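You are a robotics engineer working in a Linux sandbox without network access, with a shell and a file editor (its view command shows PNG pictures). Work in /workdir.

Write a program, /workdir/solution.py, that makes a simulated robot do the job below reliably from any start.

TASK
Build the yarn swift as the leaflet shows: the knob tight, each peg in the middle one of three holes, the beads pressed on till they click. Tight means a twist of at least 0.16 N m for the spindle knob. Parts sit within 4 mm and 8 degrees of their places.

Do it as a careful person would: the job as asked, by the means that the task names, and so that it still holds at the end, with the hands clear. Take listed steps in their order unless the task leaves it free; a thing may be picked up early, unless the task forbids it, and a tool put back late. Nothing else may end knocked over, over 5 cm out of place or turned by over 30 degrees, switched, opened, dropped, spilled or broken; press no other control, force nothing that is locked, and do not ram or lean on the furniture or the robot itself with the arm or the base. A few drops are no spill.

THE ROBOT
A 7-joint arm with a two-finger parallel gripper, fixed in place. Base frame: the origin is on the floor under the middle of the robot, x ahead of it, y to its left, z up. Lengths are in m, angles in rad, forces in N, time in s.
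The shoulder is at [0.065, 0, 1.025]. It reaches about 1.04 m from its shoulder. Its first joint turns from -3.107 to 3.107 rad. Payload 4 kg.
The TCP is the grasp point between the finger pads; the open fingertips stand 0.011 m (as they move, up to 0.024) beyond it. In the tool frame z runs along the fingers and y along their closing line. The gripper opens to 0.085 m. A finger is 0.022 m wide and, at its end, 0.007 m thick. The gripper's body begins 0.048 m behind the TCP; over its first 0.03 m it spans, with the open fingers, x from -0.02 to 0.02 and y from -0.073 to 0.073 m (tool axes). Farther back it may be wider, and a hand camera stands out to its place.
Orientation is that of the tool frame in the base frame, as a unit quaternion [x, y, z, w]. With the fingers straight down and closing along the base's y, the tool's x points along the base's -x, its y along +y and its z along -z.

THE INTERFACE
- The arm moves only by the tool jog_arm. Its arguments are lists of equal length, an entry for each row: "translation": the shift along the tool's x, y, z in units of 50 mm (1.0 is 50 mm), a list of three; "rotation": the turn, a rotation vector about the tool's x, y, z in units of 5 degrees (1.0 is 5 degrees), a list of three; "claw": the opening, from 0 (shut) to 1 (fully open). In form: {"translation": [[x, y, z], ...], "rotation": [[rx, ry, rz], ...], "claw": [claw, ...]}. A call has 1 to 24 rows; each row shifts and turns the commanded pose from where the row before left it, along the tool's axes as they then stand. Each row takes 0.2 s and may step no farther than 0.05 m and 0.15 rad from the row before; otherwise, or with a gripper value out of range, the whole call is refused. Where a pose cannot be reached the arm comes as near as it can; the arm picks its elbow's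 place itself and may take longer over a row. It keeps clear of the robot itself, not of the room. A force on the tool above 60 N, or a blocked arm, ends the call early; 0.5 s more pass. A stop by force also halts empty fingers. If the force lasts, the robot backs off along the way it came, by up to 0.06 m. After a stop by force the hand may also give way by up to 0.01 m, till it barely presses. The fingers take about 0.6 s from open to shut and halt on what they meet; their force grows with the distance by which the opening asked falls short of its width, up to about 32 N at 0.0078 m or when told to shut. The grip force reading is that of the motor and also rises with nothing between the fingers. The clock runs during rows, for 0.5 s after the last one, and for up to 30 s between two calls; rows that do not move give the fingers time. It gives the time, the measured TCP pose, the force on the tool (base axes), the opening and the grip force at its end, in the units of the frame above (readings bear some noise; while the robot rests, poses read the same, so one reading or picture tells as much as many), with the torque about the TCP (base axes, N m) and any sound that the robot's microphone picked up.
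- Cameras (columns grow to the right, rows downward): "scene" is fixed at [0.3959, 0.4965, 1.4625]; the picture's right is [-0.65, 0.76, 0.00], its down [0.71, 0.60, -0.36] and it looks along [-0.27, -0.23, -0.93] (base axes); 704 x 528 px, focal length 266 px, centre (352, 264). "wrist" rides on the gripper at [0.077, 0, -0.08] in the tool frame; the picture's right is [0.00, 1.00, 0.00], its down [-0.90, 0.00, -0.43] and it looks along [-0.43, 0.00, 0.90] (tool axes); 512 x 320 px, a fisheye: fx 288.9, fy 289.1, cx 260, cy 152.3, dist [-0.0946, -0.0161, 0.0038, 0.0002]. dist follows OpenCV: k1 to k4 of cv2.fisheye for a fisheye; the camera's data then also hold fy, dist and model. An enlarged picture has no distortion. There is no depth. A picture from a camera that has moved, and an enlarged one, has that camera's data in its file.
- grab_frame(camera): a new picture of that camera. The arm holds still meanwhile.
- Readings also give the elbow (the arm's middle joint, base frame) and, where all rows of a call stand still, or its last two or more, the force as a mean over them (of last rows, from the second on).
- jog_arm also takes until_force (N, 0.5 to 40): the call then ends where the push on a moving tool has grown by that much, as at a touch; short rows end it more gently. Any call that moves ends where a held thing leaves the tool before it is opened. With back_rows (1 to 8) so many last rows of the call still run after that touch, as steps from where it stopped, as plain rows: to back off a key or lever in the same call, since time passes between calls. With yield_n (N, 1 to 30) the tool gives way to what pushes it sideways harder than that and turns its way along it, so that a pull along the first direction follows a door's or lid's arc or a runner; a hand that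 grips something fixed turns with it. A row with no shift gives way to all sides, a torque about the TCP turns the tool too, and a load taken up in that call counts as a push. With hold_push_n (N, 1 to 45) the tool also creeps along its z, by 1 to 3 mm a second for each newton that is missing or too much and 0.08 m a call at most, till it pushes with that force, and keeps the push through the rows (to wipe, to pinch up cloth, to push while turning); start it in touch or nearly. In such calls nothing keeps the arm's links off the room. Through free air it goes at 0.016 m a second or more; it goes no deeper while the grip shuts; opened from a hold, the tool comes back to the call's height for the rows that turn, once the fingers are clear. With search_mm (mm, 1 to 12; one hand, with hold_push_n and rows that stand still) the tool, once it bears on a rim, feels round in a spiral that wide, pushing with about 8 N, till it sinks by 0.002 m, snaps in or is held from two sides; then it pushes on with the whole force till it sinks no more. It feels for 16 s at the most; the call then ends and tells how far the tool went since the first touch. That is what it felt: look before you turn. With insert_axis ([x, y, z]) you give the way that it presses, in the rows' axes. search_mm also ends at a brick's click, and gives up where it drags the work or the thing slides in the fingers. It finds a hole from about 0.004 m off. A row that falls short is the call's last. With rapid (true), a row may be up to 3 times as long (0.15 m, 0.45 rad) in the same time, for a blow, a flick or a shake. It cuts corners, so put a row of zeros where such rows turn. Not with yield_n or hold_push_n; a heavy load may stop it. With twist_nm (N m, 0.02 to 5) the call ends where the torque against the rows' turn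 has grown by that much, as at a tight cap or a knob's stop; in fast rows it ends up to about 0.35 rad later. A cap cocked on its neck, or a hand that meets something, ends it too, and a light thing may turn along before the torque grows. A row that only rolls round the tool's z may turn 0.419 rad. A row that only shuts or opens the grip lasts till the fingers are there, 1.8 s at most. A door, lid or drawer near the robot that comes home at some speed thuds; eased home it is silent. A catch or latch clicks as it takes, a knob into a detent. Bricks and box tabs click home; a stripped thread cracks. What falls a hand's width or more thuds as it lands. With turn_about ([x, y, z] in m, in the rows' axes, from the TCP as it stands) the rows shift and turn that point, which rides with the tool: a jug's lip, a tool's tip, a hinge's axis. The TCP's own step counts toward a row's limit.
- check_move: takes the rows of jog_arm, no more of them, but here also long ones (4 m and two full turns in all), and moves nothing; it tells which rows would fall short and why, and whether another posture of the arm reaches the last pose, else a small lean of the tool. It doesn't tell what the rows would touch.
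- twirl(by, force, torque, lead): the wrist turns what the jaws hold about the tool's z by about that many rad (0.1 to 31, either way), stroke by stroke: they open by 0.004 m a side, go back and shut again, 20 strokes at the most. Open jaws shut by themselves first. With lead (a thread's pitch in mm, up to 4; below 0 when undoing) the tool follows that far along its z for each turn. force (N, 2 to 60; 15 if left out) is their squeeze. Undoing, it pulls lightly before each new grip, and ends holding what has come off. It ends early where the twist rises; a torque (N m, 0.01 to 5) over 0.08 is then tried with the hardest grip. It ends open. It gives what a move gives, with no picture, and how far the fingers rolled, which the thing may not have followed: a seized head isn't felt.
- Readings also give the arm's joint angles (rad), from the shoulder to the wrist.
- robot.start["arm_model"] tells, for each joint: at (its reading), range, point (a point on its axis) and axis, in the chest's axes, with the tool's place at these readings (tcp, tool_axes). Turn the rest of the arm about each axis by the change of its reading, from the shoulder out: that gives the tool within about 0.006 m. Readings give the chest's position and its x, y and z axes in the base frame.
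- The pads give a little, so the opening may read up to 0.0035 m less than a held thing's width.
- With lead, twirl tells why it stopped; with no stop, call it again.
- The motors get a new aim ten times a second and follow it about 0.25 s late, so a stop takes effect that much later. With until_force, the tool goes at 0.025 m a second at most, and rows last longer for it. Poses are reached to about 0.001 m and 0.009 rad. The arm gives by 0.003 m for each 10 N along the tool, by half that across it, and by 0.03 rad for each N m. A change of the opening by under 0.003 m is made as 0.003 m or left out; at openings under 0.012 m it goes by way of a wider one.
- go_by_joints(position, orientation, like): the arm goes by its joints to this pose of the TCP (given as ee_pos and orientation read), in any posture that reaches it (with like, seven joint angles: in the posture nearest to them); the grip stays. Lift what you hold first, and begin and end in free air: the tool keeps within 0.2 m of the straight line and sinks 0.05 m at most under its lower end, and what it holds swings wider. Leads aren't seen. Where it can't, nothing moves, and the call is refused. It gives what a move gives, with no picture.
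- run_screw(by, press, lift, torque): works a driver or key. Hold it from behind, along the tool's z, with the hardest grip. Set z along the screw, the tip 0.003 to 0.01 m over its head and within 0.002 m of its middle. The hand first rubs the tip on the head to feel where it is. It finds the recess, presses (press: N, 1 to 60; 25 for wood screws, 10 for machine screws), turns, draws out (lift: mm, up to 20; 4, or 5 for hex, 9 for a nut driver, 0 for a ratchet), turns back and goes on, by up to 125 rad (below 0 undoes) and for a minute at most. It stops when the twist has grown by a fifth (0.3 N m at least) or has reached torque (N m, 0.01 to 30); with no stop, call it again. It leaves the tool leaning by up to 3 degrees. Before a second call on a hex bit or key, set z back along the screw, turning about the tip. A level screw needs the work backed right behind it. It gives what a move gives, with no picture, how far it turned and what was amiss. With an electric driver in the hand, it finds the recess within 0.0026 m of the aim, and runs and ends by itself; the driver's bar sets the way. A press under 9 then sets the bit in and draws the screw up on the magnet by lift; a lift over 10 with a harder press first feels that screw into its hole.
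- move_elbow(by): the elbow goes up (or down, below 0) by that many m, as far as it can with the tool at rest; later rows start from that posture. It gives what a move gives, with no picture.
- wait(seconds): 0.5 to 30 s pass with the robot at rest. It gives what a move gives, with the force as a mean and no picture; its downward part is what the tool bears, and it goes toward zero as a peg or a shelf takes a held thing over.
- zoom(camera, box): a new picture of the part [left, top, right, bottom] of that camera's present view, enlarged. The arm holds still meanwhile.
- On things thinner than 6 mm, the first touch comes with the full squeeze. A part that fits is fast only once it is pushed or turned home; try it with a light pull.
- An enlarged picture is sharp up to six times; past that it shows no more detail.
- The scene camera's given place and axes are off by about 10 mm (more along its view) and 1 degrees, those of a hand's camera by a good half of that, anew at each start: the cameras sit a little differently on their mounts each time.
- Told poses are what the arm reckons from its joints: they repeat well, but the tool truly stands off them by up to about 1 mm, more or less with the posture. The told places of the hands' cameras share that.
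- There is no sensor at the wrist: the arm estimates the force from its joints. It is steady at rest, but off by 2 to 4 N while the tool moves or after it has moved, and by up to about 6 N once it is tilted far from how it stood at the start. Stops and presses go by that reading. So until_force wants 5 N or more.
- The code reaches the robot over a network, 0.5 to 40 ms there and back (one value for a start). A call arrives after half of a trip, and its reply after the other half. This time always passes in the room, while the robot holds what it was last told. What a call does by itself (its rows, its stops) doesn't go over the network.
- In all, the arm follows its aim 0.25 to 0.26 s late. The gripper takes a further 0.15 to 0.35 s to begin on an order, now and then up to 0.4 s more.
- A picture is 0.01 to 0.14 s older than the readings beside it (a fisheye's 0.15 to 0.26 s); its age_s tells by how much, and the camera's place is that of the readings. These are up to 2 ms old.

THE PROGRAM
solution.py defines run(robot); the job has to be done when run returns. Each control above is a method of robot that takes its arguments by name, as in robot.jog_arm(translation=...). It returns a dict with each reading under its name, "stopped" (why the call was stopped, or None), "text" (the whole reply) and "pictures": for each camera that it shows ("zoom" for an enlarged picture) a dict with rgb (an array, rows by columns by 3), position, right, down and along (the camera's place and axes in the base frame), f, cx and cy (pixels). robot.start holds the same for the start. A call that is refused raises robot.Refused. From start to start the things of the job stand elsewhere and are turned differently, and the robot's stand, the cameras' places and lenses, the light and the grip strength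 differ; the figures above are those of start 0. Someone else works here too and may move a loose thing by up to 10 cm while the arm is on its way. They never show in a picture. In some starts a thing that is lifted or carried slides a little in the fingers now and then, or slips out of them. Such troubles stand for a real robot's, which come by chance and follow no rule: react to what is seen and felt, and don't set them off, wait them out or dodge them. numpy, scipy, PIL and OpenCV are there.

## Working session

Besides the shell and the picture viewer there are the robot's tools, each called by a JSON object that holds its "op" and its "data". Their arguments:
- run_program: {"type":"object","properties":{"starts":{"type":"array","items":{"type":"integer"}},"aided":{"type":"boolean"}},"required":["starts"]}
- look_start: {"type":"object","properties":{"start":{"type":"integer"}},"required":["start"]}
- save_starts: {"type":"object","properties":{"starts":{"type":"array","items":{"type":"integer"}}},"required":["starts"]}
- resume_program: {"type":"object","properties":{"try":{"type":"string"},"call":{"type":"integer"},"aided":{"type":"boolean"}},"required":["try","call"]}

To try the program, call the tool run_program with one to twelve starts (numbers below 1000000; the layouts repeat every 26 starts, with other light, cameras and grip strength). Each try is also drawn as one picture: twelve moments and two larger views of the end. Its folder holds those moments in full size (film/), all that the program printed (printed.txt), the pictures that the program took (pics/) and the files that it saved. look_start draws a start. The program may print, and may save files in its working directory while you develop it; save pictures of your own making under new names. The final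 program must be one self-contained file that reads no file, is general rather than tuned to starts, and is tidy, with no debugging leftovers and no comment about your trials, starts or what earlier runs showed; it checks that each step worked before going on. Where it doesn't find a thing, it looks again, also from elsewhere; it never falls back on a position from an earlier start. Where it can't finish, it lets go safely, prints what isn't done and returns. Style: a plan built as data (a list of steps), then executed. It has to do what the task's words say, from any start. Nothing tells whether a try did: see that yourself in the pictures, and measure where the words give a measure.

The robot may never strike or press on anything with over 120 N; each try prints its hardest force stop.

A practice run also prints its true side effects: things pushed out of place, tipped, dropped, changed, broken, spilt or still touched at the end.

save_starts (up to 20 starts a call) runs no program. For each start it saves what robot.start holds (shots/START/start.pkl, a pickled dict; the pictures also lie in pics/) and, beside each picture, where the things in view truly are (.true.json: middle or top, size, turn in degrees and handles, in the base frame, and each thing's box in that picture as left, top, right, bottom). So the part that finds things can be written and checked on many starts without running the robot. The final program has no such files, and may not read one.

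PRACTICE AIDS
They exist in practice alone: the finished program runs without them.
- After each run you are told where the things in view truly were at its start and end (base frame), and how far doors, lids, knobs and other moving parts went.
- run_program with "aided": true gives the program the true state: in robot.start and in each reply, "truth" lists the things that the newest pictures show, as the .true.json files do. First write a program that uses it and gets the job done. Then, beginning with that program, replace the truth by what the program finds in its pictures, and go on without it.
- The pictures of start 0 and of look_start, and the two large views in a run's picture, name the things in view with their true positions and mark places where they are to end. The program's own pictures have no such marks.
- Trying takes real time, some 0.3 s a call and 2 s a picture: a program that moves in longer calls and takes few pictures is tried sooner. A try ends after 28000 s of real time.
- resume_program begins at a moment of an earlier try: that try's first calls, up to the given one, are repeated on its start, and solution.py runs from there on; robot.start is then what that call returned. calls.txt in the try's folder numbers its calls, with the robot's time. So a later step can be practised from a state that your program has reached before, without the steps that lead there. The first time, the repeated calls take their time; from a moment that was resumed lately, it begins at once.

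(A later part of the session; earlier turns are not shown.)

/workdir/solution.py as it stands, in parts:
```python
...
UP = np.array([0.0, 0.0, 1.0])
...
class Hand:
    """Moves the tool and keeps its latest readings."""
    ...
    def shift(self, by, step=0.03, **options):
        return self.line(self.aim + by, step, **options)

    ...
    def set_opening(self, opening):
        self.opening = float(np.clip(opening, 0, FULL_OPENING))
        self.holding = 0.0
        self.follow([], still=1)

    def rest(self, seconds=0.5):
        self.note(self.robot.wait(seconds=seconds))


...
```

View /workdir/tmp/m.png

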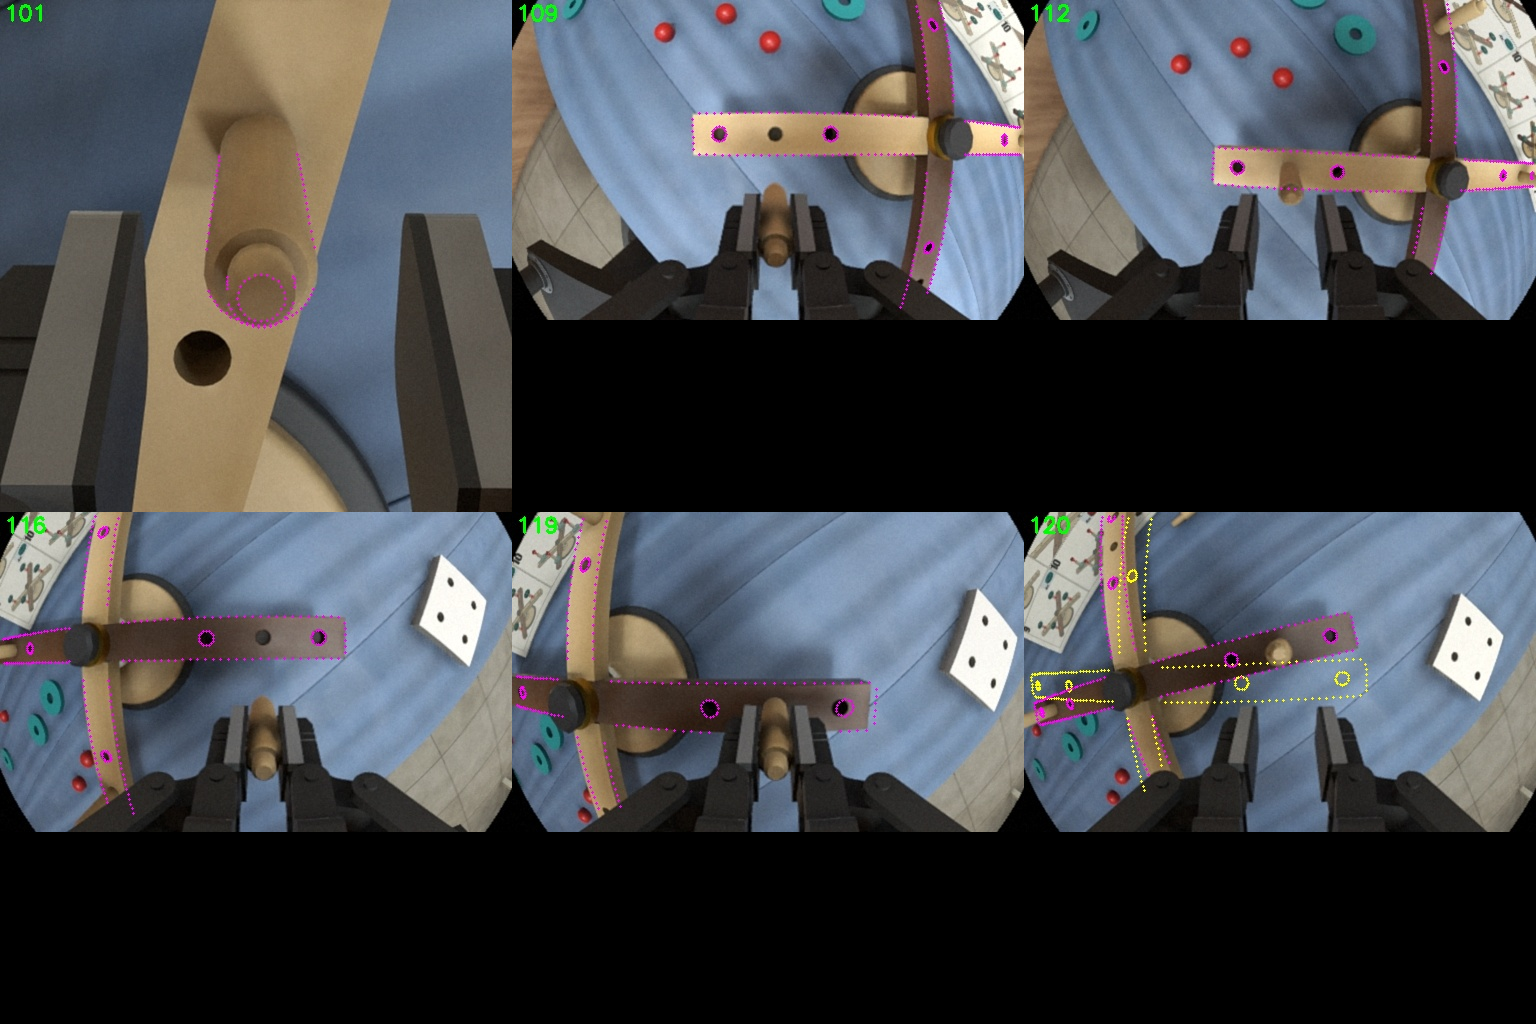

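```bash
cd /workdir; grep -n " 87[0-9]\.\| 88[0-2]\." runs/028_start1/calls.txt; awk '/== peg 3/{p=1} p' runs/028_start5/log.txt | sed 's/ el \[.*q \[[^]]*\]//' | cut -c1-130 | awk '/^   t/{k=$2 $3 $4; if (k==p) next; p=k} {print}' | grep -v "w85\.\|w84\." | sed -n 8,100p
```

```text
563:563 870.4 s wait
564:564 870.4 s zoom
565:565 872.0 s jog_arm
566:566 873.3 s jog_arm
567:567 876.2 s jog_arm
568:568 877.2 s wait
569:569 877.3 s grab_frame
570:570 878.3 s jog_arm
571:571 880.4 s jog_arm
572:572 881.5 s wait
573:573 881.5 s grab_frame
574:574 882.9 s wait
575:575 882.9 s grab_frame
   t860.4 [672.3  95.1 122. ] F [-1.5 -1.5 -0.9] w14.1  
   t865.8 [402.5 450.2 216.4] F [ 0.1 -2.3  0.6] w14.1  
   t867.8 [330.2 485.4 184.8] F [ 0.  -0.8  2.6] w14.1  
   t868.8 [330.6 485.5 185.6] F [ 0.  -0.7  2.8] w14.1  
   v103 cross q0.93 n270 at [475.39 518.03  62.  ] d [1.05 0.23 0.  ] rot [ 0.    0.   -0.17]
   t870.0 [330.6 485.4 185.5] F [ 0.1 -0.9  2.8] w14.1  
   v104 yarn peg q0.77 n94 at [330.46 488.13 101.21] d [-0.39 -0.68 -1.68] rot [ 0.28 -0.05 -0.  ]
   v104 pale arm q0.99 n182 at [475.62 517.41  62.  ] d [ 0.23 -0.62  0.  ] rot [ 0.    0.   -0.13]
   t871.5 [334.4 524.2 178.1] F [-0.2 -2.1  0.7] w14.1  
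   t872.9 [336.1 525.  173.4] F [-0.7 -1.5  1.5] w14.1  
   t875.8 [335.6 525.8 145.6] F [-2.6 -1.3  5.6] w14.1  
   t876.9 [335.6 525.9 145.5] F [-2.5 -1.2  5.5] w14.1  
   v105 cross q0.55 n218 at [473.26 518.2   62.  ] d [-2.36  0.79  0.  ] rot [ 0.    0.   -0.91]
   t877.9 [335.7 525.  145.8] F [-2.6 -0.9  5. ] w14.1  
   t878.9 [336.4 525.  147.2] F [-2.6 -1.   2.7] w14.1  
   t880.0 [336.3 525.  147. ] F [-1.4 -0.9  1.6] w24.3  
   t882.1 [334.8 524.6 208. ] F [-0.9 -1.1 -0.1] w24.3  
   t883.2 [335.1 524.5 208.3] F [-0.8 -1.  -0.1] w24.3  
   v106 cross q0.11 n304 at [474.39 514.52  62.  ] d [ 1.13 -3.68  0.  ] rot [ 0.    0.   -1.72]
   v106 cross q0.85 n273 at [474.89 518.59  62.  ] d [1.64 0.39 0.  ] rot [0.   0.   9.92]
   t884.6 [335.1 524.5 208.2] F [-0.9 -1.  -0.1] w24.3  
   v107 cross q0.84 n274 at [474.85 518.58  62.  ] d [-0.04 -0.02  0.  ] rot [ 0.    0.   -0.02]
   t885.7 [335.  524.5 208.2] F [-0.9 -1.   0. ] w24.3  
   v108 yarn peg q0.69 n104 at [335.45 505.29  66.6 ] d [ 0.08 -1.24 -0.9 ] rot [ 0.07  0.05 -0.  ]
== peg 4 in its middle hole  t=886
   t892.9 [665.6 143.1 217.4] F [ 0.  -0.2  1.7] w24.8  
   t894.1 [684.7 142.6 148.5] F [-1.7 -1.   2.7] w24.8  
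   t895.1 [684.3 142.9 148.7] F [-1.2 -1.   2.8] w24.8  
   v109 yarn peg q0.76 n104 at [687.67 143.94   4.84] d [-0.26 -0.05 -0.16] rot [0. 0. 0.]
   t897.0 [684.6 143.3 130. ] F [ 0.8 -0.9  2.3] w24.8  
   t899.7 [684.5 142.9  89. ] F [ 0.3 -1.6  3.1] w24.8  
   t900.9 [684.5 143.   88.9] F [ 0.4 -1.5  3.1] w14.1  
   t902.6 [684.2 142.9 122.3] F [ 0.1 -0.9 -0.3] w14.1  
   t908.0 [446.5 375.6 197.7] F [-0.3 -0.7  2.5] w14.1  
   t908.7 [446.8 375.9 187.6] F [-0.5 -0.6  1.7] w14.1  
   t909.8 [446.9 375.8 187.4] F [-0.5 -0.6  1.6] w14.1  
   v110 cross q0.93 n277 at [476.02 518.94  62.  ] d [1.17 0.37 0.  ] rot [ 0.    0.   -0.32]
   t911.0 [446.9 375.8 187.5] F [-0.5 -0.6  1.7] w14.1  
   v111 cross q0.93 n277 at [476.   518.92  62.  ] d [-0.02 -0.03  0.  ] rot [ 0.  0. -0.]
   v112 yarn peg q0.79 n97 at [450.1  376.21 102.16] d [ 0.09  0.23 -1.43] rot [ 0.07 -0.33  0.  ]
   v112 dark arm q0.97 n194 at [475.7  518.46  62.  ] d [-0.3  -0.45  0.  ] rot [ 0.    0.   -0.04]
   t913.7 [484.1 378.6 180.6] F [-1.7 -0.7  0.7] w14.1  
   t915.0 [484.3 378.6 173.3] F [-1.3 -0.9  1.9] w14.1  
   t916.2 [483.2 378.8 173.3] F [-0.9 -1.   1.8] w14.1  
   t917.3 [483.9 378.7 173.2] F [-1.4 -0.6  1.4] w14.1  
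   t920.3 [484.2 378.6 147. ] F [-0.5 -1.3  6. ] w14.1  
   t921.3 [484.2 378.6 146.9] F [-0.6 -1.2  6.1] w14.1  
   v113 cross q0.72 n221 at [476.47 518.49  62.  ] d [0.77 0.02 0.  ] rot [0.   0.   0.71]
   t922.4 [484.1 378.6 147.3] F [-0.6 -0.8  4.6] w14.1  
   t923.3 [483.9 378.8 148.6] F [-0.5 -0.9  2.8] w14.1  
   t924.4 [483.9 378.7 148.6] F [-0.4 -1.1  2.2] w24.3  
   t926.6 [483.2 378.9 207.9] F [-0.2 -0.6  0.1] w24.3  
   v114 cross q0.85 n293 at [476.52 518.46  62.01] d [ 0.05 -0.03  0.  ] rot [0.   0.   2.23]
   t928.7 [483.2 378.9 208. ] F [-0.3 -0.6  0. ] w24.3  
   v115 cross q0.86 n293 at [476.48 518.44  62.02] d [-0.04 -0.02  0.  ] rot [0.   0.   0.01]
   t929.9 [483.2 378.9 207.9] F [-0.2 -0.7  0.1] w24.3  
   v116 yarn peg q0.88 n104 at [494.56 378.89  67.68] d [-0.22 -0.93  0.19] rot [ 0.02 -0.18  0.  ]
== disc 1 over its peg  t=930
   v117 yarn rest disc q1.00 n80 at [194.7  741.55   0.85] d [-1.3  -2.45  0.85] rot [0. 0. 0.]
   t943.7 [ 30.2 561.6 110.4] F [ 1.3 -1.6  0.9] w58.9  
   t944.5 [ 31.2 572.4  85.9] F [ 0.7 -1.2  0.9] w58.9  
   t945.5 [ 31.2 572.2  85.8] F [ 0.8 -0.9  1. ] w58.9  
   v118 yarn rest disc q1.00 n80 at [ 31.86 576.83   1.08] d [-0.01 -0.13  1.08] rot [0. 0. 0.]
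   t947.4 [ 31.6 572.6  66.6] F [-1.  -1.1  2.7] w58.9  
   t950.1 [ 30.9 573.1  25.4] F [-1.2 -1.9  2.8] w58.9  
   t951.2 [ 31.8 572.9  25.1] F [-1.7 -1.5  2.5] w58.9  
   t954.6 [ 31.4 572.4  59.1] F [-1.1 -1.4 -0.7] w48.0  
   t956.0 [ 31.  571.4 115.3] F [-0.3 -2.1 -0.7] w48.0  
   t957.3 [ 31.2 571.5 171. ] F [-0.6 -1.5  0.3] w48.0  
   t958.7 [ 31.6 571.6 213.4] F [-0.2 -2.6 -0.1] w48.0  
   t960.0 [122.4 598.2 212.7] F [-2.  -1.9  1.2] w48.0  
   t961.4 [220.8 610.9 212.5] F [-1.8 -2.1  2. ] w48.0  
   t962.7 [324.1 606.5 212.6] F [-0.8 -1.1  1.1] w48.0  
   t964.0 [428.5 584.6 212.5] F [-0.6 -1.9  1.4] w48.0  
   t966.0 [558.5 530.3 211.9] F [-0.4 -1.4  2. ] w48.0  
   t967.0 [558.5 530.3 212. ] F [-0.4 -1.5  2. ] w48.0  
   v119 cross q0.92 n126 at [475.81 518.44  62.07] d [-0.67 -0.01  0.  ] rot [0.   0.   0.12]
   t968.1 [558.5 530.3 211.9] F [-0.4 -1.4  2. ] w48.0  
   v120 yarn rest disc q0.88 n77 at [562.45 531.09 186.63] d [ 0.22  0.21 -0.07] rot [-0.02  1.05  0.  ]
   v120 yarn peg q0.37 n104 at [610.11 533.87  67.55] d [-3.75 -3.08  0.06] rot [-0.9   1.41 -0.  ]
   t970.5 [463.9 508.9 316.4] F [-1.  -1.6  0.3] w48.0  
   t971.5 [464.2 509.1 316.8] F [-1.4 -1.7  0.9] w48.0  
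   v121 base q0.18 n233 at [391.35 444.72   0.21] d [-84.46 -73.72   0.  ] rot [ 0.  0. -0.]
   t973.8 [471.9 503.  316.1] F [-0.3 -1.6  1.7] w48.0  
   t974.9 [472.3 502.8 316.2] F [-0.6 -1.5  1.1] w48.0  
   v122 base q0.35 n236 at [475.26 518.06   0.21] d [-0.55 -0.38  0.  ] rot [ 0.  0. -0.]
   v122 cross q0.63 n308 at [475.7  517.52  62.21] d [ 0.44 -0.54  0.  ] rot [0.   0.   0.13]
disc 1 over its peg: the swift isn't where it was; trying again
   t978.5 [553.9 528.4 212.3] F [-2.  -1.4  2.1] w48.0  
   t979.5 [553.9 528.  212.7] F [-1.8 -1.3  1.7] w48.0  
   v123 cross q0.65 n126 at [476.35 518.51  62.63] d [0.66 0.99 0.  ] rot [ 0.    0.   -0.21]
   t980.7 [553.8 528.  212.6] F [-1.9 -1.3  1.7] w48.0  
   v124 yarn rest disc q0.92 n78 at [558.2  528.85 187.45] d [0.02 0.04 0.06] rot [ 0.33 -0.08 -0.  ]
```

```bash
cd /workdir; cat > dev/e10.py <<'E'
def run(robot):
    Hand.note = _n
    h = Hand(robot); h.opening = 0.0
    def show(tag):
        T = robot.grab_frame(camera='scene')['truth']
        print(tag, 't%.1f' % h.reply['time_s'], 'F', h.force, 'M', h.reply['moment'], h.heard)
        print('    ', ' | '.join('%s %s y%.0f t%.1f' % (t['name'][-4:], np.round(np.array(t['centre'])*1000).astype(int), t['yaw'], t['tilt']) for t in T if t['name'] in ('yarn peg','dark arm','swift base')))
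    show('held')
    h.set_opening(.025); show('open')
    for k in range(4):
        h.rest(.5); show('rest')
    h.shift(.06*UP, .008); show('up')
E
cat dev/p[1-6].py dev/dbg.py dev/e10.py > solution.py
```

```text
(no output)
```

{"op": "resume_program", "data": {"try": "028_start1", "call": 569, "aided": true}}

```text
start 1: the program ran to its end; ended at 885 s after 13 calls; force stops 0; side effects: none; picture: runs/029_start1/film.png
truly, at the start (base frame, m): swift base middle [0.504, 0.515, 0.794], turned -47.0 degrees; ball bearing middle [0.67, 0.431, 0.745], turned -62.0 degrees; thrust washer middle [0.796, 0.108, 0.744], turned -116.0 degrees; brass collar middle [0.71, 0.258, 0.746], turned -153.0 degrees; pale arm middle [0.411, 0.383, 0.751], turned -50.0 degrees; dark arm middle [0.308, 0.359, 0.751], turned -41.0 degrees; yarn peg middle [0.547, 0.106, 0.795], turned 157.0 degrees; yarn rest disc middle [0.055, 0.641, 0.745], turned -79.0 degrees; yarn peg middle [0.566, 0.152, 0.795], turned 157.0 degrees; yarn rest disc middle [0.372, 0.676, 0.745], turned -34.0 degrees; yarn peg middle [0.593, 0.087, 0.795], turned 157.0 degrees; yarn rest disc middle [0.265, 0.845, 0.745], turned -80.0 degrees; yarn peg middle [0.612, 0.133, 0.795], turned 157.0 degrees; yarn rest disc middle [0.43, 0.627, 0.745], turned -44.0 degrees; spindle knob middle [0.619, 0.352, 0.749], turned 80.0 degrees; peg bead middle [0.356, 0.564, 0.75], turned -90.0 degrees
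truly, at the end (base frame, m): swift base middle [0.51, 0.489, 0.794], turned -48.0 degrees; brass collar middle [0.51, 0.489, 0.83], turned -99.0 degrees; pale arm middle [0.51, 0.489, 0.813], turned -162.0 degrees; dark arm middle [0.51, 0.489, 0.813], turned -71.0 degrees; yarn peg middle [0.725, 0.465, 0.747], turned 46.0 degrees; yarn rest disc middle [0.055, 0.641, 0.745], turned -79.0 degrees; yarn peg middle [0.464, 0.621, 0.857], turned -116.0 degrees; yarn rest disc middle [0.372, 0.676, 0.745], turned -34.0 degrees; yarn peg middle [0.376, 0.447, 0.857], turned -115.0 degrees; yarn rest disc middle [0.265, 0.845, 0.745], turned -80.0 degrees; yarn peg middle [0.556, 0.357, 0.857], turned 156.0 degrees; yarn rest disc middle [0.43, 0.627, 0.745], turned -44.0 degrees; spindle knob middle [0.51, 0.489, 0.846], turned 106.0 degrees; peg bead middle [0.356, 0.564, 0.75], turned -90.0 degrees; peg bead middle [0.239, 0.572, 0.75], turned -4.0 degrees; peg bead middle [0.306, 0.594, 0.75], turned -146.0 degrees
held t877.3 F [-2.2 -0.7  3.5] M [-0.16, -0.19, -0.19] 
     base [510 490 794] y-48 t0.0 |  arm [510 490 813] y-85 t2.0 |  peg [650 498 858] y174 t1.0 |  peg [497 628 862] y-130 t2.0 |  peg [371 478 858] y-131 t1.0 |  peg [524 350 854] y140 t0.0
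open t878.3 F [-2.1  0.1 -0.1] M [-0.26, -0.25, -0.16] 
     base [510 490 794] y-48 t0.0 |  arm [509 490 813] y-84 t0.0 |  peg [649 506 858] y170 t2.0 |  peg [495 629 857] y-129 t2.0 |  peg [374 469 858] y-128 t7.0 |  peg [524 351 858] y142 t1.0
rest t879.3 F [-2.1  0.1 -0.1] M [-0.26, -0.23, -0.17] 
     base [510 489 794] y-48 t0.0 |  arm [510 490 813] y-67 t0.0 |  peg [638 545 858] y166 t1.0 |  peg [456 620 858] y-112 t1.0 |  peg [380 438 859] y-112 t3.0 |  peg [564 361 858] y160 t1.0
rest t880.4 F [-2.1  0.1 -0.1] M [-0.27, -0.28, -0.14] 
     base [510 489 794] y-48 t0.0 |  arm [510 489 813] y-71 t0.0 |  peg [680 524 866] y129 t45.0 |  peg [462 621 858] y-115 t3.0 |  peg [379 445 857] y-117 t4.0 |  peg [554 356 858] y155 t4.0
rest t881.5 F [-2.1  0.1 -0.1] M [-0.23, -0.3, -0.13] thud
     base [510 489 794] y-48 t0.0 |  arm [510 489 813] y-71 t0.0 |  peg [725 465 747] y46 t90.0 |  peg [464 621 857] y-116 t0.0 |  peg [376 447 857] y-115 t0.0 |  peg [556 357 857] y156 t0.0
rest t882.5 F [-2.1  0.1 -0.1] M [-0.26, -0.26, -0.13] thud
     base [510 489 794] y-48 t0.0 |  arm [510 489 813] y-71 t0.0 |  peg [725 465 747] y46 t90.0 |  peg [464 621 857] y-116 t0.0 |  peg [376 447 857] y-115 t0.0 |  peg [556 357 857] y156 t0.0
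up t884.7 F [-2.7  0.8  0.3] M [-0.39, -0.51, -0.09] thud
     base [510 489 794] y-48 t0.0 |  arm [510 489 813] y-71 t0.0 |  peg [725 465 747] y46 t90.0 |  peg [464 621 857] y-116 t0.0 |  peg [376 447 857] y-115 t0.0 |  peg [556 357 857] y156 t0.0
```

```bash
cd /workdir && ls dev runs | head -120 && wc -l dev/p*.py && cat dev/mk.sh dev/st.sh
```

```text
dev:
bak
base0.py
base1.py
cmp.py
dbg.py
e1.py
e10.py
e2.py
e3.py
e4.py
e5.py
e6.py
e7.py
e8.py
e9.py
lib.py
mk.sh
mont.py
p1.py
p2.py
p3.py
p4.py
p5.py
p6.py
st.sh
sub.py
t1.py
t10.py
t11.py
t12.py
t13.py
t14.py
t2.py
t3.py
t4.py
t5.py
t6.py
t7.py
t8.py
t9.py
vis0.py

runs:
002_start1
003_start1
004_start0
005_start0
006_start0
007_start0
008_start0
009_start0
010_start0
011_start0
011_start1
011_start2
011_start3
011_start4
011_start5
012_start10
012_start11
012_start12
012_start6
012_start7
012_start8
012_start9
013_start0
013_start1
013_start5
014_start0
014_start1
014_start5
014_start6
015_start0
016_start6
017_start6
018_start6
019_start6
020_start6
021_start6
022_start6
023_start0
023_start1
023_start5
023_start6
024_start6
025_start6
026_start6
027_start0
027_start1
027_start5
027_start6
028_start0
028_start1
028_start5
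028_start6
029_start1
  314 dev/p1.py
  161 dev/p2.py
  275 dev/p3.py
  201 dev/p4.py
  179 dev/p5.py
  632 dev/p6.py
 1762 total
#!/bin/bash
# usage: mk.sh [extra python line]
cd /workdir; cat dev/p1.py dev/p2.py dev/p3.py dev/p4.py dev/p5.py dev/p6.py dev/dbg.py > solution.py; echo "$1" >> solution.py; python3 -c "import ast;ast.parse(open('solution.py').read())"; python3 -m pyflakes solution.py 2>/dev/null | head
#!/bin/bash
# usage: st.sh RUN  -> short story of each start
cd /workdir; for d in runs/$1_start*; do echo "#### $d: $(grep '^==' $d/log.txt | tail -1)"; grep -v '^  \|^==\|^Not done' $d/log.txt | cut -c1-130 | uniq -c | head -${2:-12}; grep -c "out of reach\|blocked\|leant" $d/log.txt | sed 's/^/   reach-or-block lines: /'; done
```

```bash
cd /workdir && cat dev/p1.py dev/p2.py
```

```text
"""Builds the yarn swift: finds the parts with the hand camera and fits them in the leaflet's order."""
from contextlib import suppress
from dataclasses import dataclass, field, replace
from typing import Callable

import cv2
import numpy as np
from scipy.optimize import least_squares
from scipy.spatial.transform import Rotation

MM = 1e-3
DEG = np.pi / 180
UP = np.array([0.0, 0.0, 1.0])
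TABLE = 0.74


class Trouble(Exception):
    """An attempt at a step went wrong."""


class Lost(Trouble):
    """A part is nowhere to be found; trying again won't help."""


# ---------------------------------------------------------------- geometry

def wrap(angle, period=2 * np.pi):
    return (angle + period / 2) % period - period / 2


def heading(angle):
    """Level unit vectors at these angles from the x axis."""
    angle = np.asarray(angle, float)
    return np.stack([np.cos(angle), np.sin(angle), np.zeros_like(angle)], -1)


def turn(vector):
    return Rotation.from_rotvec(vector).as_matrix()


def turn_between(a, b):
    """The rotation vector from axes a to axes b, given in a."""
    return Rotation.from_matrix(a.T @ b).as_rotvec()


def norm(v):
    return np.linalg.norm(v, axis=-1)


def flat(v):
    return np.asarray(v) * (1, 1, 0)


def at_height(p, z):
    return np.array([p[0], p[1], z])


@dataclass(frozen=True)
class Pose:
    p: np.ndarray
    R: np.ndarray = field(default_factory=lambda: np.eye(3))

    def __matmul__(self, other):
        return Pose(self.out(other.p), self.R @ other.R)

    def __add__(self, shift):
        return Pose(self.p + shift, self.R)

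    def inverse(self):
        return Pose(-self.p @ self.R, self.R.T)

    def out(self, points):
        return np.asarray(points) @ self.R.T + self.p

    def into(self, points):
        return (points - self.p) @ self.R

    @property
    def yaw(self):
        return np.arctan2(self.R[1, 0], self.R[0, 0])

    @property
    def tilt(self):
        return np.arccos(np.clip(self.R[2, 2], -1, 1))


def upright(p, yaw=0.0):
    return Pose(np.asarray(p, float), turn(yaw * UP))


def about(axis, angle):
    """A turn about the vertical through this point."""
    return upright(axis, angle) @ Pose(-axis)


@dataclass(frozen=True)
class Solid:
    """A box, or with round=True a cylinder about z of radius half[0]."""
    pose: Pose
    half: np.ndarray
    round: bool = False

    def distance(self, points):
        q = np.abs(self.pose.into(points))
        if self.round:
            q = np.stack([np.hypot(q[..., 0], q[..., 1]), q[..., 2]], -1) - self.half[::2]
        else:
            q = q - self.half
        return norm(np.maximum(q, 0)) + np.minimum(q.max(-1), 0)

    def surface(self):
        """Points along its edges, about a centimetre apart."""
        x, y, z = self.half
        if self.round:
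            rim = x * heading(np.arange(20) * np.pi / 10)
            points = [rim + up * UP for up in np.linspace(-z, z, int(z / 0.006) + 2)]
        else:
            points = [[(along, a, b) for a in (-y, y) for b in (-z, z)]
                      for along in np.linspace(-x, x, int(x / 0.006) + 2)]
        return self.pose.out(np.vstack(points))


def cylinder(radius, low, high):
    return Solid(Pose(UP * (low + high) / 2 * MM), np.array([radius, radius, (high - low) / 2]) * MM, True)


def block(x0, x1, width, low, high):
    return Solid(Pose(np.array([x0 + x1, 0, low + high]) / 2 * MM), np.array([x1 - x0, width, high - low]) / 2 * MM)


def distance_to(solids, points):
    nearest = np.full(points.shape[:-1], np.inf)
    for solid in solids:
        nearest = np.minimum(nearest, solid.distance(points))
    return nearest


# ---------------------------------------------------------------- the parts
# A part's frame has its origin in the middle of its underside. Sizes are in mm here. An outline is a
# list of edges, each a row of points with a row of tangents, as seen from an eye in the part's frame.

def circle(radius, z, x=0.0, n=48):
    out = heading(np.arange(n) * 2 * np.pi / n)
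    return radius * out + (x, 0, z), np.cross(UP, out)


def near_arc(radius, z, eye, n=16):
    half = 0.85 * np.arccos(min(1.0, radius / max(norm(eye[:2]), 1e-6)))
    out = heading(np.arctan2(eye[1], eye[0]) + np.linspace(-half, half, n if half > 0.3 else 0))
    return radius * out + z * UP, np.cross(UP, out)


def segment(a, b, n):
    a, b = np.array(a, float), np.array(b, float)
    return a + (np.arange(n)[:, None] + 0.5) / n * (b - a), np.tile((b - a) / norm(b - a), (n, 1))


def flanks(radius, low, high, eye, n=12):
    away = norm(eye[:2])
    if away < 1.6 * radius:
        return []
    sides = radius * heading(np.arctan2(eye[1], eye[0]) + np.array([-1, 1]) * np.arccos(radius / away))
    return [segment(side + low * UP, side + high * UP, n) for side in sides]


def dome(radius, z, eye, n=48):
    """The contour of a ball, where it lies on the ball's upper half."""
    sight = eye - z * UP
    away = norm(sight)
    axes = np.linalg.svd(sight[None])[2]
    out = heading(np.arange(n) * 2 * np.pi / n) @ axes[[1, 2, 0]]
    points = sight * (radius / away) ** 2 + out * radius * np.sqrt(1 - (radius / away) ** 2)
    upper = points[:, 2] > -1.0
    return points[upper] + z * UP, np.cross(sight / away, out)[upper]


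def ring_outline(height, *radii):
    return lambda eye: [circle(r, height, n=48 if r > 10 else 32) for r in radii]


def base_outline(eye):
    return [circle(75.3, 5.5, n=72), circle(66, 15.5, n=72), circle(20.8, 40.6), circle(2, 108, n=20),
            *flanks(4.7, 46, 92, eye)]


def arm_outline(notched_top):
    def outline(eye):
        edges = [circle(5.2, 11 if notched_top else 22, n=32)]
        for end in (-1, 1):
            edges += [circle(5.25, 22, x=end * x, n=32) for x in (100, 140, 180)]
            edges += [segment((end * 18, y, 22), (end * 198, y, 22), 45) for y in (-15, 15)]
            edges += [segment((end * x, -13, 22), (end * x, 13, 22), 8) for x in (200, 15.4)[:1 + notched_top]]
        return edges
    return outline


def cross_outline(eye):
    edges = [circle(5.25, 22, x=x, n=16) for x in (100, 180)] + [segment((200, -13, 22), (200, 13, 22), 6)]
    edges += [segment((28, y, 22), (198, y, 22), 30) for y in (-15, 15)]
    quarters = [turn(k * np.pi / 2 * UP) for k in range(4)]
    return [(points @ quarter, tangents @ quarter) for points, tangents in edges for quarter in quarters]


def knob_outline(eye):
    """The ten-sided top, the edges that bound the knob, and its round neck."""
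    edges = [near_arc(14, 0, eye)]
    for side in range(10):
        out = heading((side + 0.5) * np.pi / 5)
        facets = [-UP, out, 0.8 * out + 0.6 * UP, UP]
        for (r, z), below, above in zip([(17, 6), (17, 14), (14.05, 18)], facets, facets[1:]):
            a, b = r * heading(np.array([side, side + 1]) * np.pi / 5) + z * UP
            if z == 18 or (below @ (eye - a)) * (above @ (eye - a)) < 0:
                edges.append(segment(0.9 * a + 0.1 * b, 0.1 * a + 0.9 * b, 7))
    return edges


def peg_outline(eye):
    far_side = -flat(eye)
    return [circle(2.72, 101, n=24), near_arc(3.97, 99.4, far_side), near_arc(7, 89.7, far_side, 24),
            near_arc(7, 16.5, eye, 20), *flanks(7, 20, 86, eye, 16), *flanks(3.97, 93, 99, eye, 4)]


def bead_outline(eye):
    return [dome(10.95, 9.5, eye), near_arc(10.95, 0, eye, 20)]


def rack_outline(eye):
    corners = 50 * np.array([[1, 1, 0], [-1, 1, 0], [-1, -1, 0], [1, -1, 0], [1, 1, 0]]) + 21 * UP
    return [segment(a, b, 20) for a, b in zip(corners, corners[1:])]


# Colours are judged as (red, green, blue), scaled so that the table's brightness is 1.

def red(c):
    return c[0] > 1.5 * c[1]


def teal(c):
    return c[1] > 1.2 * c[0]


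def plain(c):
    return not red(c) and not teal(c)


def light(c):
    return plain(c) and c[1] ** 2 > 1.22 * c[2]


def dark(c):
    return plain(c) and not light(c)


@dataclass(frozen=True, eq=False)
class Kind:
    name: str
    outline: Callable
    solids: tuple
    size: tuple             # length, breadth and height (mm)
    colour: Callable
    count: int = 1
    period: float = 0.0     # the turn after which it looks the same; 0 if it is round
    width: float = 0.0      # between the fingers (mm)
    grip: tuple = (0, 1.5)  # x and z (mm) of the fingers' lowest corner
    leans: tuple = (25, 35, 15, 50)     # of the fingers from the part's axis (degrees), the best first


def ring(name, colour, height, *radii, **more):
    across = 2 * radii[0]
    return Kind(name, ring_outline(height, *radii), (cylinder(radii[0], 0, height),), (across, across, height),
                colour, width=across, **more)


BASE = Kind("base", base_outline, (cylinder(75, 0, 5.5), cylinder(66, 0, 15.5), cylinder(42, 0, 23),
                                   cylinder(20.8, 0, 40.6), cylinder(4.7, 0, 94), cylinder(2, 0, 108)),
            (150, 150, 108), light, width=10, grip=(0, 55), leans=(25, 35))
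BEARING = ring("ball bearing", plain, 11, 20, 16.3, 9, 5.1)
WASHER = ring("thrust washer", light, 9, 25, 5.1)
COLLAR = ring("brass collar", plain, 12, 17.9, 5.1)
DISC = ring("yarn rest disc", teal, 10, 23.9, 7.5, count=4, leans=(30, 40, 50))
PALE_ARM = Kind("pale arm", arm_outline(True),
                (block(-200, -15.4, 30, 0, 22), block(15.4, 200, 30, 0, 22), block(-16, 16, 30, 0, 11)),
                (400, 30, 22), light, period=np.pi, width=30, leans=(10, 20, 30))
DARK_ARM = Kind("dark arm", arm_outline(False), (block(-200, 200, 30, 0, 22),),
                (400, 30, 22), dark, period=np.pi, width=30, grip=(-30, 1.5), leans=(10, 20, 30))
KNOB = Kind("spindle knob", knob_outline, (cylinder(16.5, 6, 14), cylinder(13.5, 0, 18)),
            (34, 34, 18), dark, period=np.pi / 5, width=32.5, leans=(0,))
PEG = Kind("yarn peg", peg_outline, (cylinder(5, 0, 16), cylinder(6.9, 16, 89), cylinder(3, 89, 101)),
           (14, 14, 101), plain, count=4, width=14, grip=(0, 57), leans=(20, 27, 12, 35))
BEAD = Kind("peg bead", bead_outline, (cylinder(10.9, 0, 10), cylinder(6, 0, 18)),
            (22, 22, 20), red, count=4, width=22)
RACK = Kind("peg rack", rack_outline, (block(-50, 50, 100, 0, 21),), (100, 100, 21), light, period=np.pi / 2)
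CROSS = Kind("cross", cross_outline, (), (400, 400, 22), plain, period=np.pi / 2, width=30, grip=(-185, 8))
KINDS = (BASE, RACK, PALE_ARM, DARK_ARM, BEARING, WASHER, COLLAR, KNOB, DISC, BEAD, PEG)
RACK_HOLES = np.array([(x, y, 5) for x in (-25, 25) for y in (-25, 25)]) * MM


@dataclass(eq=False)
class Thing:
    kind: Kind
    pose: Pose
    fitted: bool = False

    def solids(self):
        return [replace(s, pose=self.pose @ s.pose) for s in self.kind.solids]

    def surface(self):
        return np.vstack([s.surface() for s in self.solids()])

    @property
    def top(self):
        return self.pose.out(self.kind.size[2] * MM * UP)


# ---------------------------------------------------------------- pictures

def sample(image, pixels):
    pixels = np.asarray(pixels, np.float32)
    return cv2.remap(image, pixels[..., 0], pixels[..., 1], cv2.INTER_LINEAR, borderMode=cv2.BORDER_CONSTANT)


def told_pose(picture):
    axes = np.column_stack([picture["right"], picture["down"], picture["along"]])
    return Pose(np.array(picture["position"], float), Rotation.from_matrix(axes).as_matrix())


def project(lens, points):
    """Pixels of points that are given in the camera's frame."""
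    x, y, z = np.moveaxis(points, -1, 0)
    if lens.get("model") == "fisheye":
        r = np.hypot(x, y) + 1e-12
        t = np.minimum(np.arctan2(r, z), 1.4)
        scale = t * np.polyval([*lens["dist"][::-1], 1], t * t) / r
    else:
        scale = 1 / np.maximum(z, 1e-4)
    return np.stack([lens["cx"] + lens["f"] * scale * x, lens["cy"] + lens.get("fy", lens["f"]) * scale * y], -1)


@dataclass(frozen=True)
class Match:
    pose: Pose
    quality: float      # the share of the visible outline that lies on an edge of the picture
    count: int          # the visible points of the outline


class View:
    """A picture, with the means to lay a part's outline on its edges."""

    def __init__(self, picture, camera, fingers=np.zeros((0, 4))):
        self.picture, self.camera, self.fingers = picture, camera, fingers
        self.rgb = np.ascontiguousarray(picture["rgb"])
        self.slopes = {}

    def pixels(self, points):
        return project(self.picture, self.camera.into(points))

    def unhidden(self):
        """A mask of the pixels that show the room and not the fingers or the lens's dark corners."""
        mask = cv2.erode((self.rgb.max(-1) > 0).astype(np.uint8), np.ones((5, 5), np.uint8))
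        centres = self.fingers[:, :3]
        sizes = 1.25 * self.picture["f"] * self.fingers[:, 3] / norm(centres - self.camera.p) + 3
        for centre, size in zip(np.round(self.pixels(centres)).astype(int).tolist(), sizes):
            cv2.circle(mask, centre, int(size), 0, -1)
        return mask

    def slope(self, blur):
        """The picture's gradients along columns and rows, and the size of their noise."""
        if blur not in self.slopes:
            image = cv2.GaussianBlur(16 * np.sqrt(self.rgb.astype(np.float32)), (0, 0), blur)
            gx, gy = (cv2.Sobel(image, -1, *d) * blur / 8 for d in ((1, 0), (0, 1)))
            self.slopes[blur] = gx, gy, float(np.median(norm(gx[::4, ::4])))
        return self.slopes[blur]

    def shows(self, points, own=(), others=()):
        """Which points are in the picture and not behind the fingers or these solids."""
        uv = self.pixels(points)
        seen = np.all((uv > 3) & (uv < np.array(self.rgb.shape[1::-1]) - 4), -1)
        rays = self.camera.p - points
        length = norm(rays)
        rays = rays / length[:, None]
        to_ball = self.fingers[:, :3] - points[:, None]
        along = np.clip(np.einsum("nkj,nj->nk", to_ball, rays), 0, length[:, None])
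        seen &= np.all(norm(to_ball - along[..., None] * rays[:, None]) > self.fingers[:, 3], 1)
        middle = points.mean(0) if len(points) else self.camera.p
        others = [s for s in others if s.distance(middle) < 0.3]
        steps = np.minimum(np.arange(0, 0.16, 0.003), length[seen, None])
        path = points[seen, None] + steps[..., None] * rays[seen, None]
        seen[seen] = (distance_to(own, path).min(1) > -0.6 * MM) & (distance_to(others, path).min(1) > 1.5 * MM)
        return seen

    def outline(self, kind, pose, others=()):
        """The visible points of a part's outline and their tangents, in the part's frame."""
        edges = kind.outline(pose.into(self.camera.p) / MM)
        points, tangents = np.vstack([e[0] for e in edges]) * MM, np.vstack([e[1] for e in edges])
        seen = self.shows(pose.out(points), Thing(kind, pose).solids(), others)
        return points[seen], tangents[seen]

    def normals(self, pose, points, tangents):
        uv = self.pixels(pose.out(points))
        along = self.pixels(pose.out(points + 1e-4 * tangents)) - uv
        return uv, along[:, ::-1] * (1, -1) / (norm(along)[:, None] + 1e-12)

    def crossing(self, pixels, normals, blur):
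        """The gradient's size across and along an edge with these normals."""
        gx, gy, _ = self.slope(blur)
        a, b = sample(gx, pixels), sample(gy, pixels)
        nx, ny = normals[..., :1], normals[..., 1:]
        return norm(a * nx + b * ny), norm(a * ny - b * nx)

    def slide(self, pose, points, tangents, reach):
        """The level shift, up to reach, that lays the outline best on edges, and its score."""
        uv, normals = self.normals(pose, points, tangents)
        middle = pose.out(points).mean(0)
        per_metre = (self.pixels(middle + MM * np.eye(3)[:2]) - self.pixels(middle)) / MM
        pixel = 1 / norm(per_metre).max()
        blur = float(np.clip(round(reach / pixel / 20), 1.5, 5))
        steps = np.arange(-int(reach / pixel / blur), int(reach / pixel / blur) + 1) * pixel * blur
        shifts = np.stack(np.meshgrid(steps, steps), -1).reshape(-1, 2)
        shifts = shifts[norm(shifts) <= reach]
        scores = []
        for some in np.array_split(shifts, len(shifts) // 2000 + 1):
            across, along = self.crossing(uv + (some @ per_metre)[:, None], normals[None], blur)
            scores.append(np.tanh((across - along) / 10).mean(1))
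        scores = np.concatenate(scores)
        return np.append(shifts[scores.argmax()], 0), scores.max()

    def edges_near(self, uv, normals, width):
        """For each outline pixel, the nearest clear edge within width, and whether there is one."""
        offsets = np.arange(-width - 0.5, width + 0.6, 0.5)
        across, along = self.crossing(uv[:, None] + offsets[:, None] * normals[:, None], normals[:, None], 1.0)
        inner = across[:, 1:-1]
        peaks = (inner >= across[:, :-2]) & (inner > across[:, 2:]) & (inner > 1.5 * along[:, 1:-1])
        peaks &= inner > max(1.5, 3.5 * self.slope(1.0)[2])
        best = (peaks * np.sqrt(inner) * np.exp(-(offsets[1:-1] / width) ** 2)).argmax(1)
        rows = np.arange(len(uv))
        a, b, c = (across[rows, best + k] for k in range(3))
        found = peaks[rows, best]
        offset = offsets[best + 1] + found * 0.25 * (a - c) / np.minimum(a - 2 * b + c, -1e-6)
        return uv + offset[:, None] * normals, found

    def match(self, kind, pose, reach, others=(), give=(5, 5, 0, 0, 0, 0), yaws=(0,), axes=np.eye(3)):
        """Fits a part near pose. give: how far it may shift (mm) and turn (degrees) along these axes."""
        best = (-np.inf, pose)
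        for yaw in yaws:
            start = Pose(pose.p, pose.R @ turn(yaw * UP))
            points, tangents = self.outline(kind, start, others)
            if len(points) >= 16:
                shift, score = self.slide(start, points, tangents, reach)
                best = max(best, (score, start + shift), key=lambda b: b[0])
        start = best[1]
        points, tangents = self.outline(kind, start, others)
        if len(points) < 16:
            return Match(pose, 0.0, 0)
        spread = np.array(give) * np.repeat([MM, DEG], 3)
        free = np.diag(spread)[spread > 0]
        pivot = start.out(points).mean(0)

        def moved(x):
            change = x @ free
            rotation = turn(axes @ change[3:])
            return Pose(pivot + rotation @ (start.p - pivot) + axes @ change[:3], rotation @ start.R)

        x = np.zeros(len(free))
        for width in (5, 3.5, 2.5, 2):
            uv, normals = self.normals(moved(x), points, tangents)
            edges, found = self.edges_near(uv, normals, width)

            def misses(x):
                return ((self.pixels(moved(x).out(points[found])) - edges[found]) * normals[found]).sum(1)

            x = least_squares(lambda x: np.append(misses(x), 0.5 * x), x, loss="soft_l1" if width > 4 else "cauchy",
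                              f_scale=0.7, xtol=1e-4, ftol=1e-4).x
        return Match(moved(x), float((np.abs(misses(x)) < 1.2).sum() / len(points)), len(points))
```

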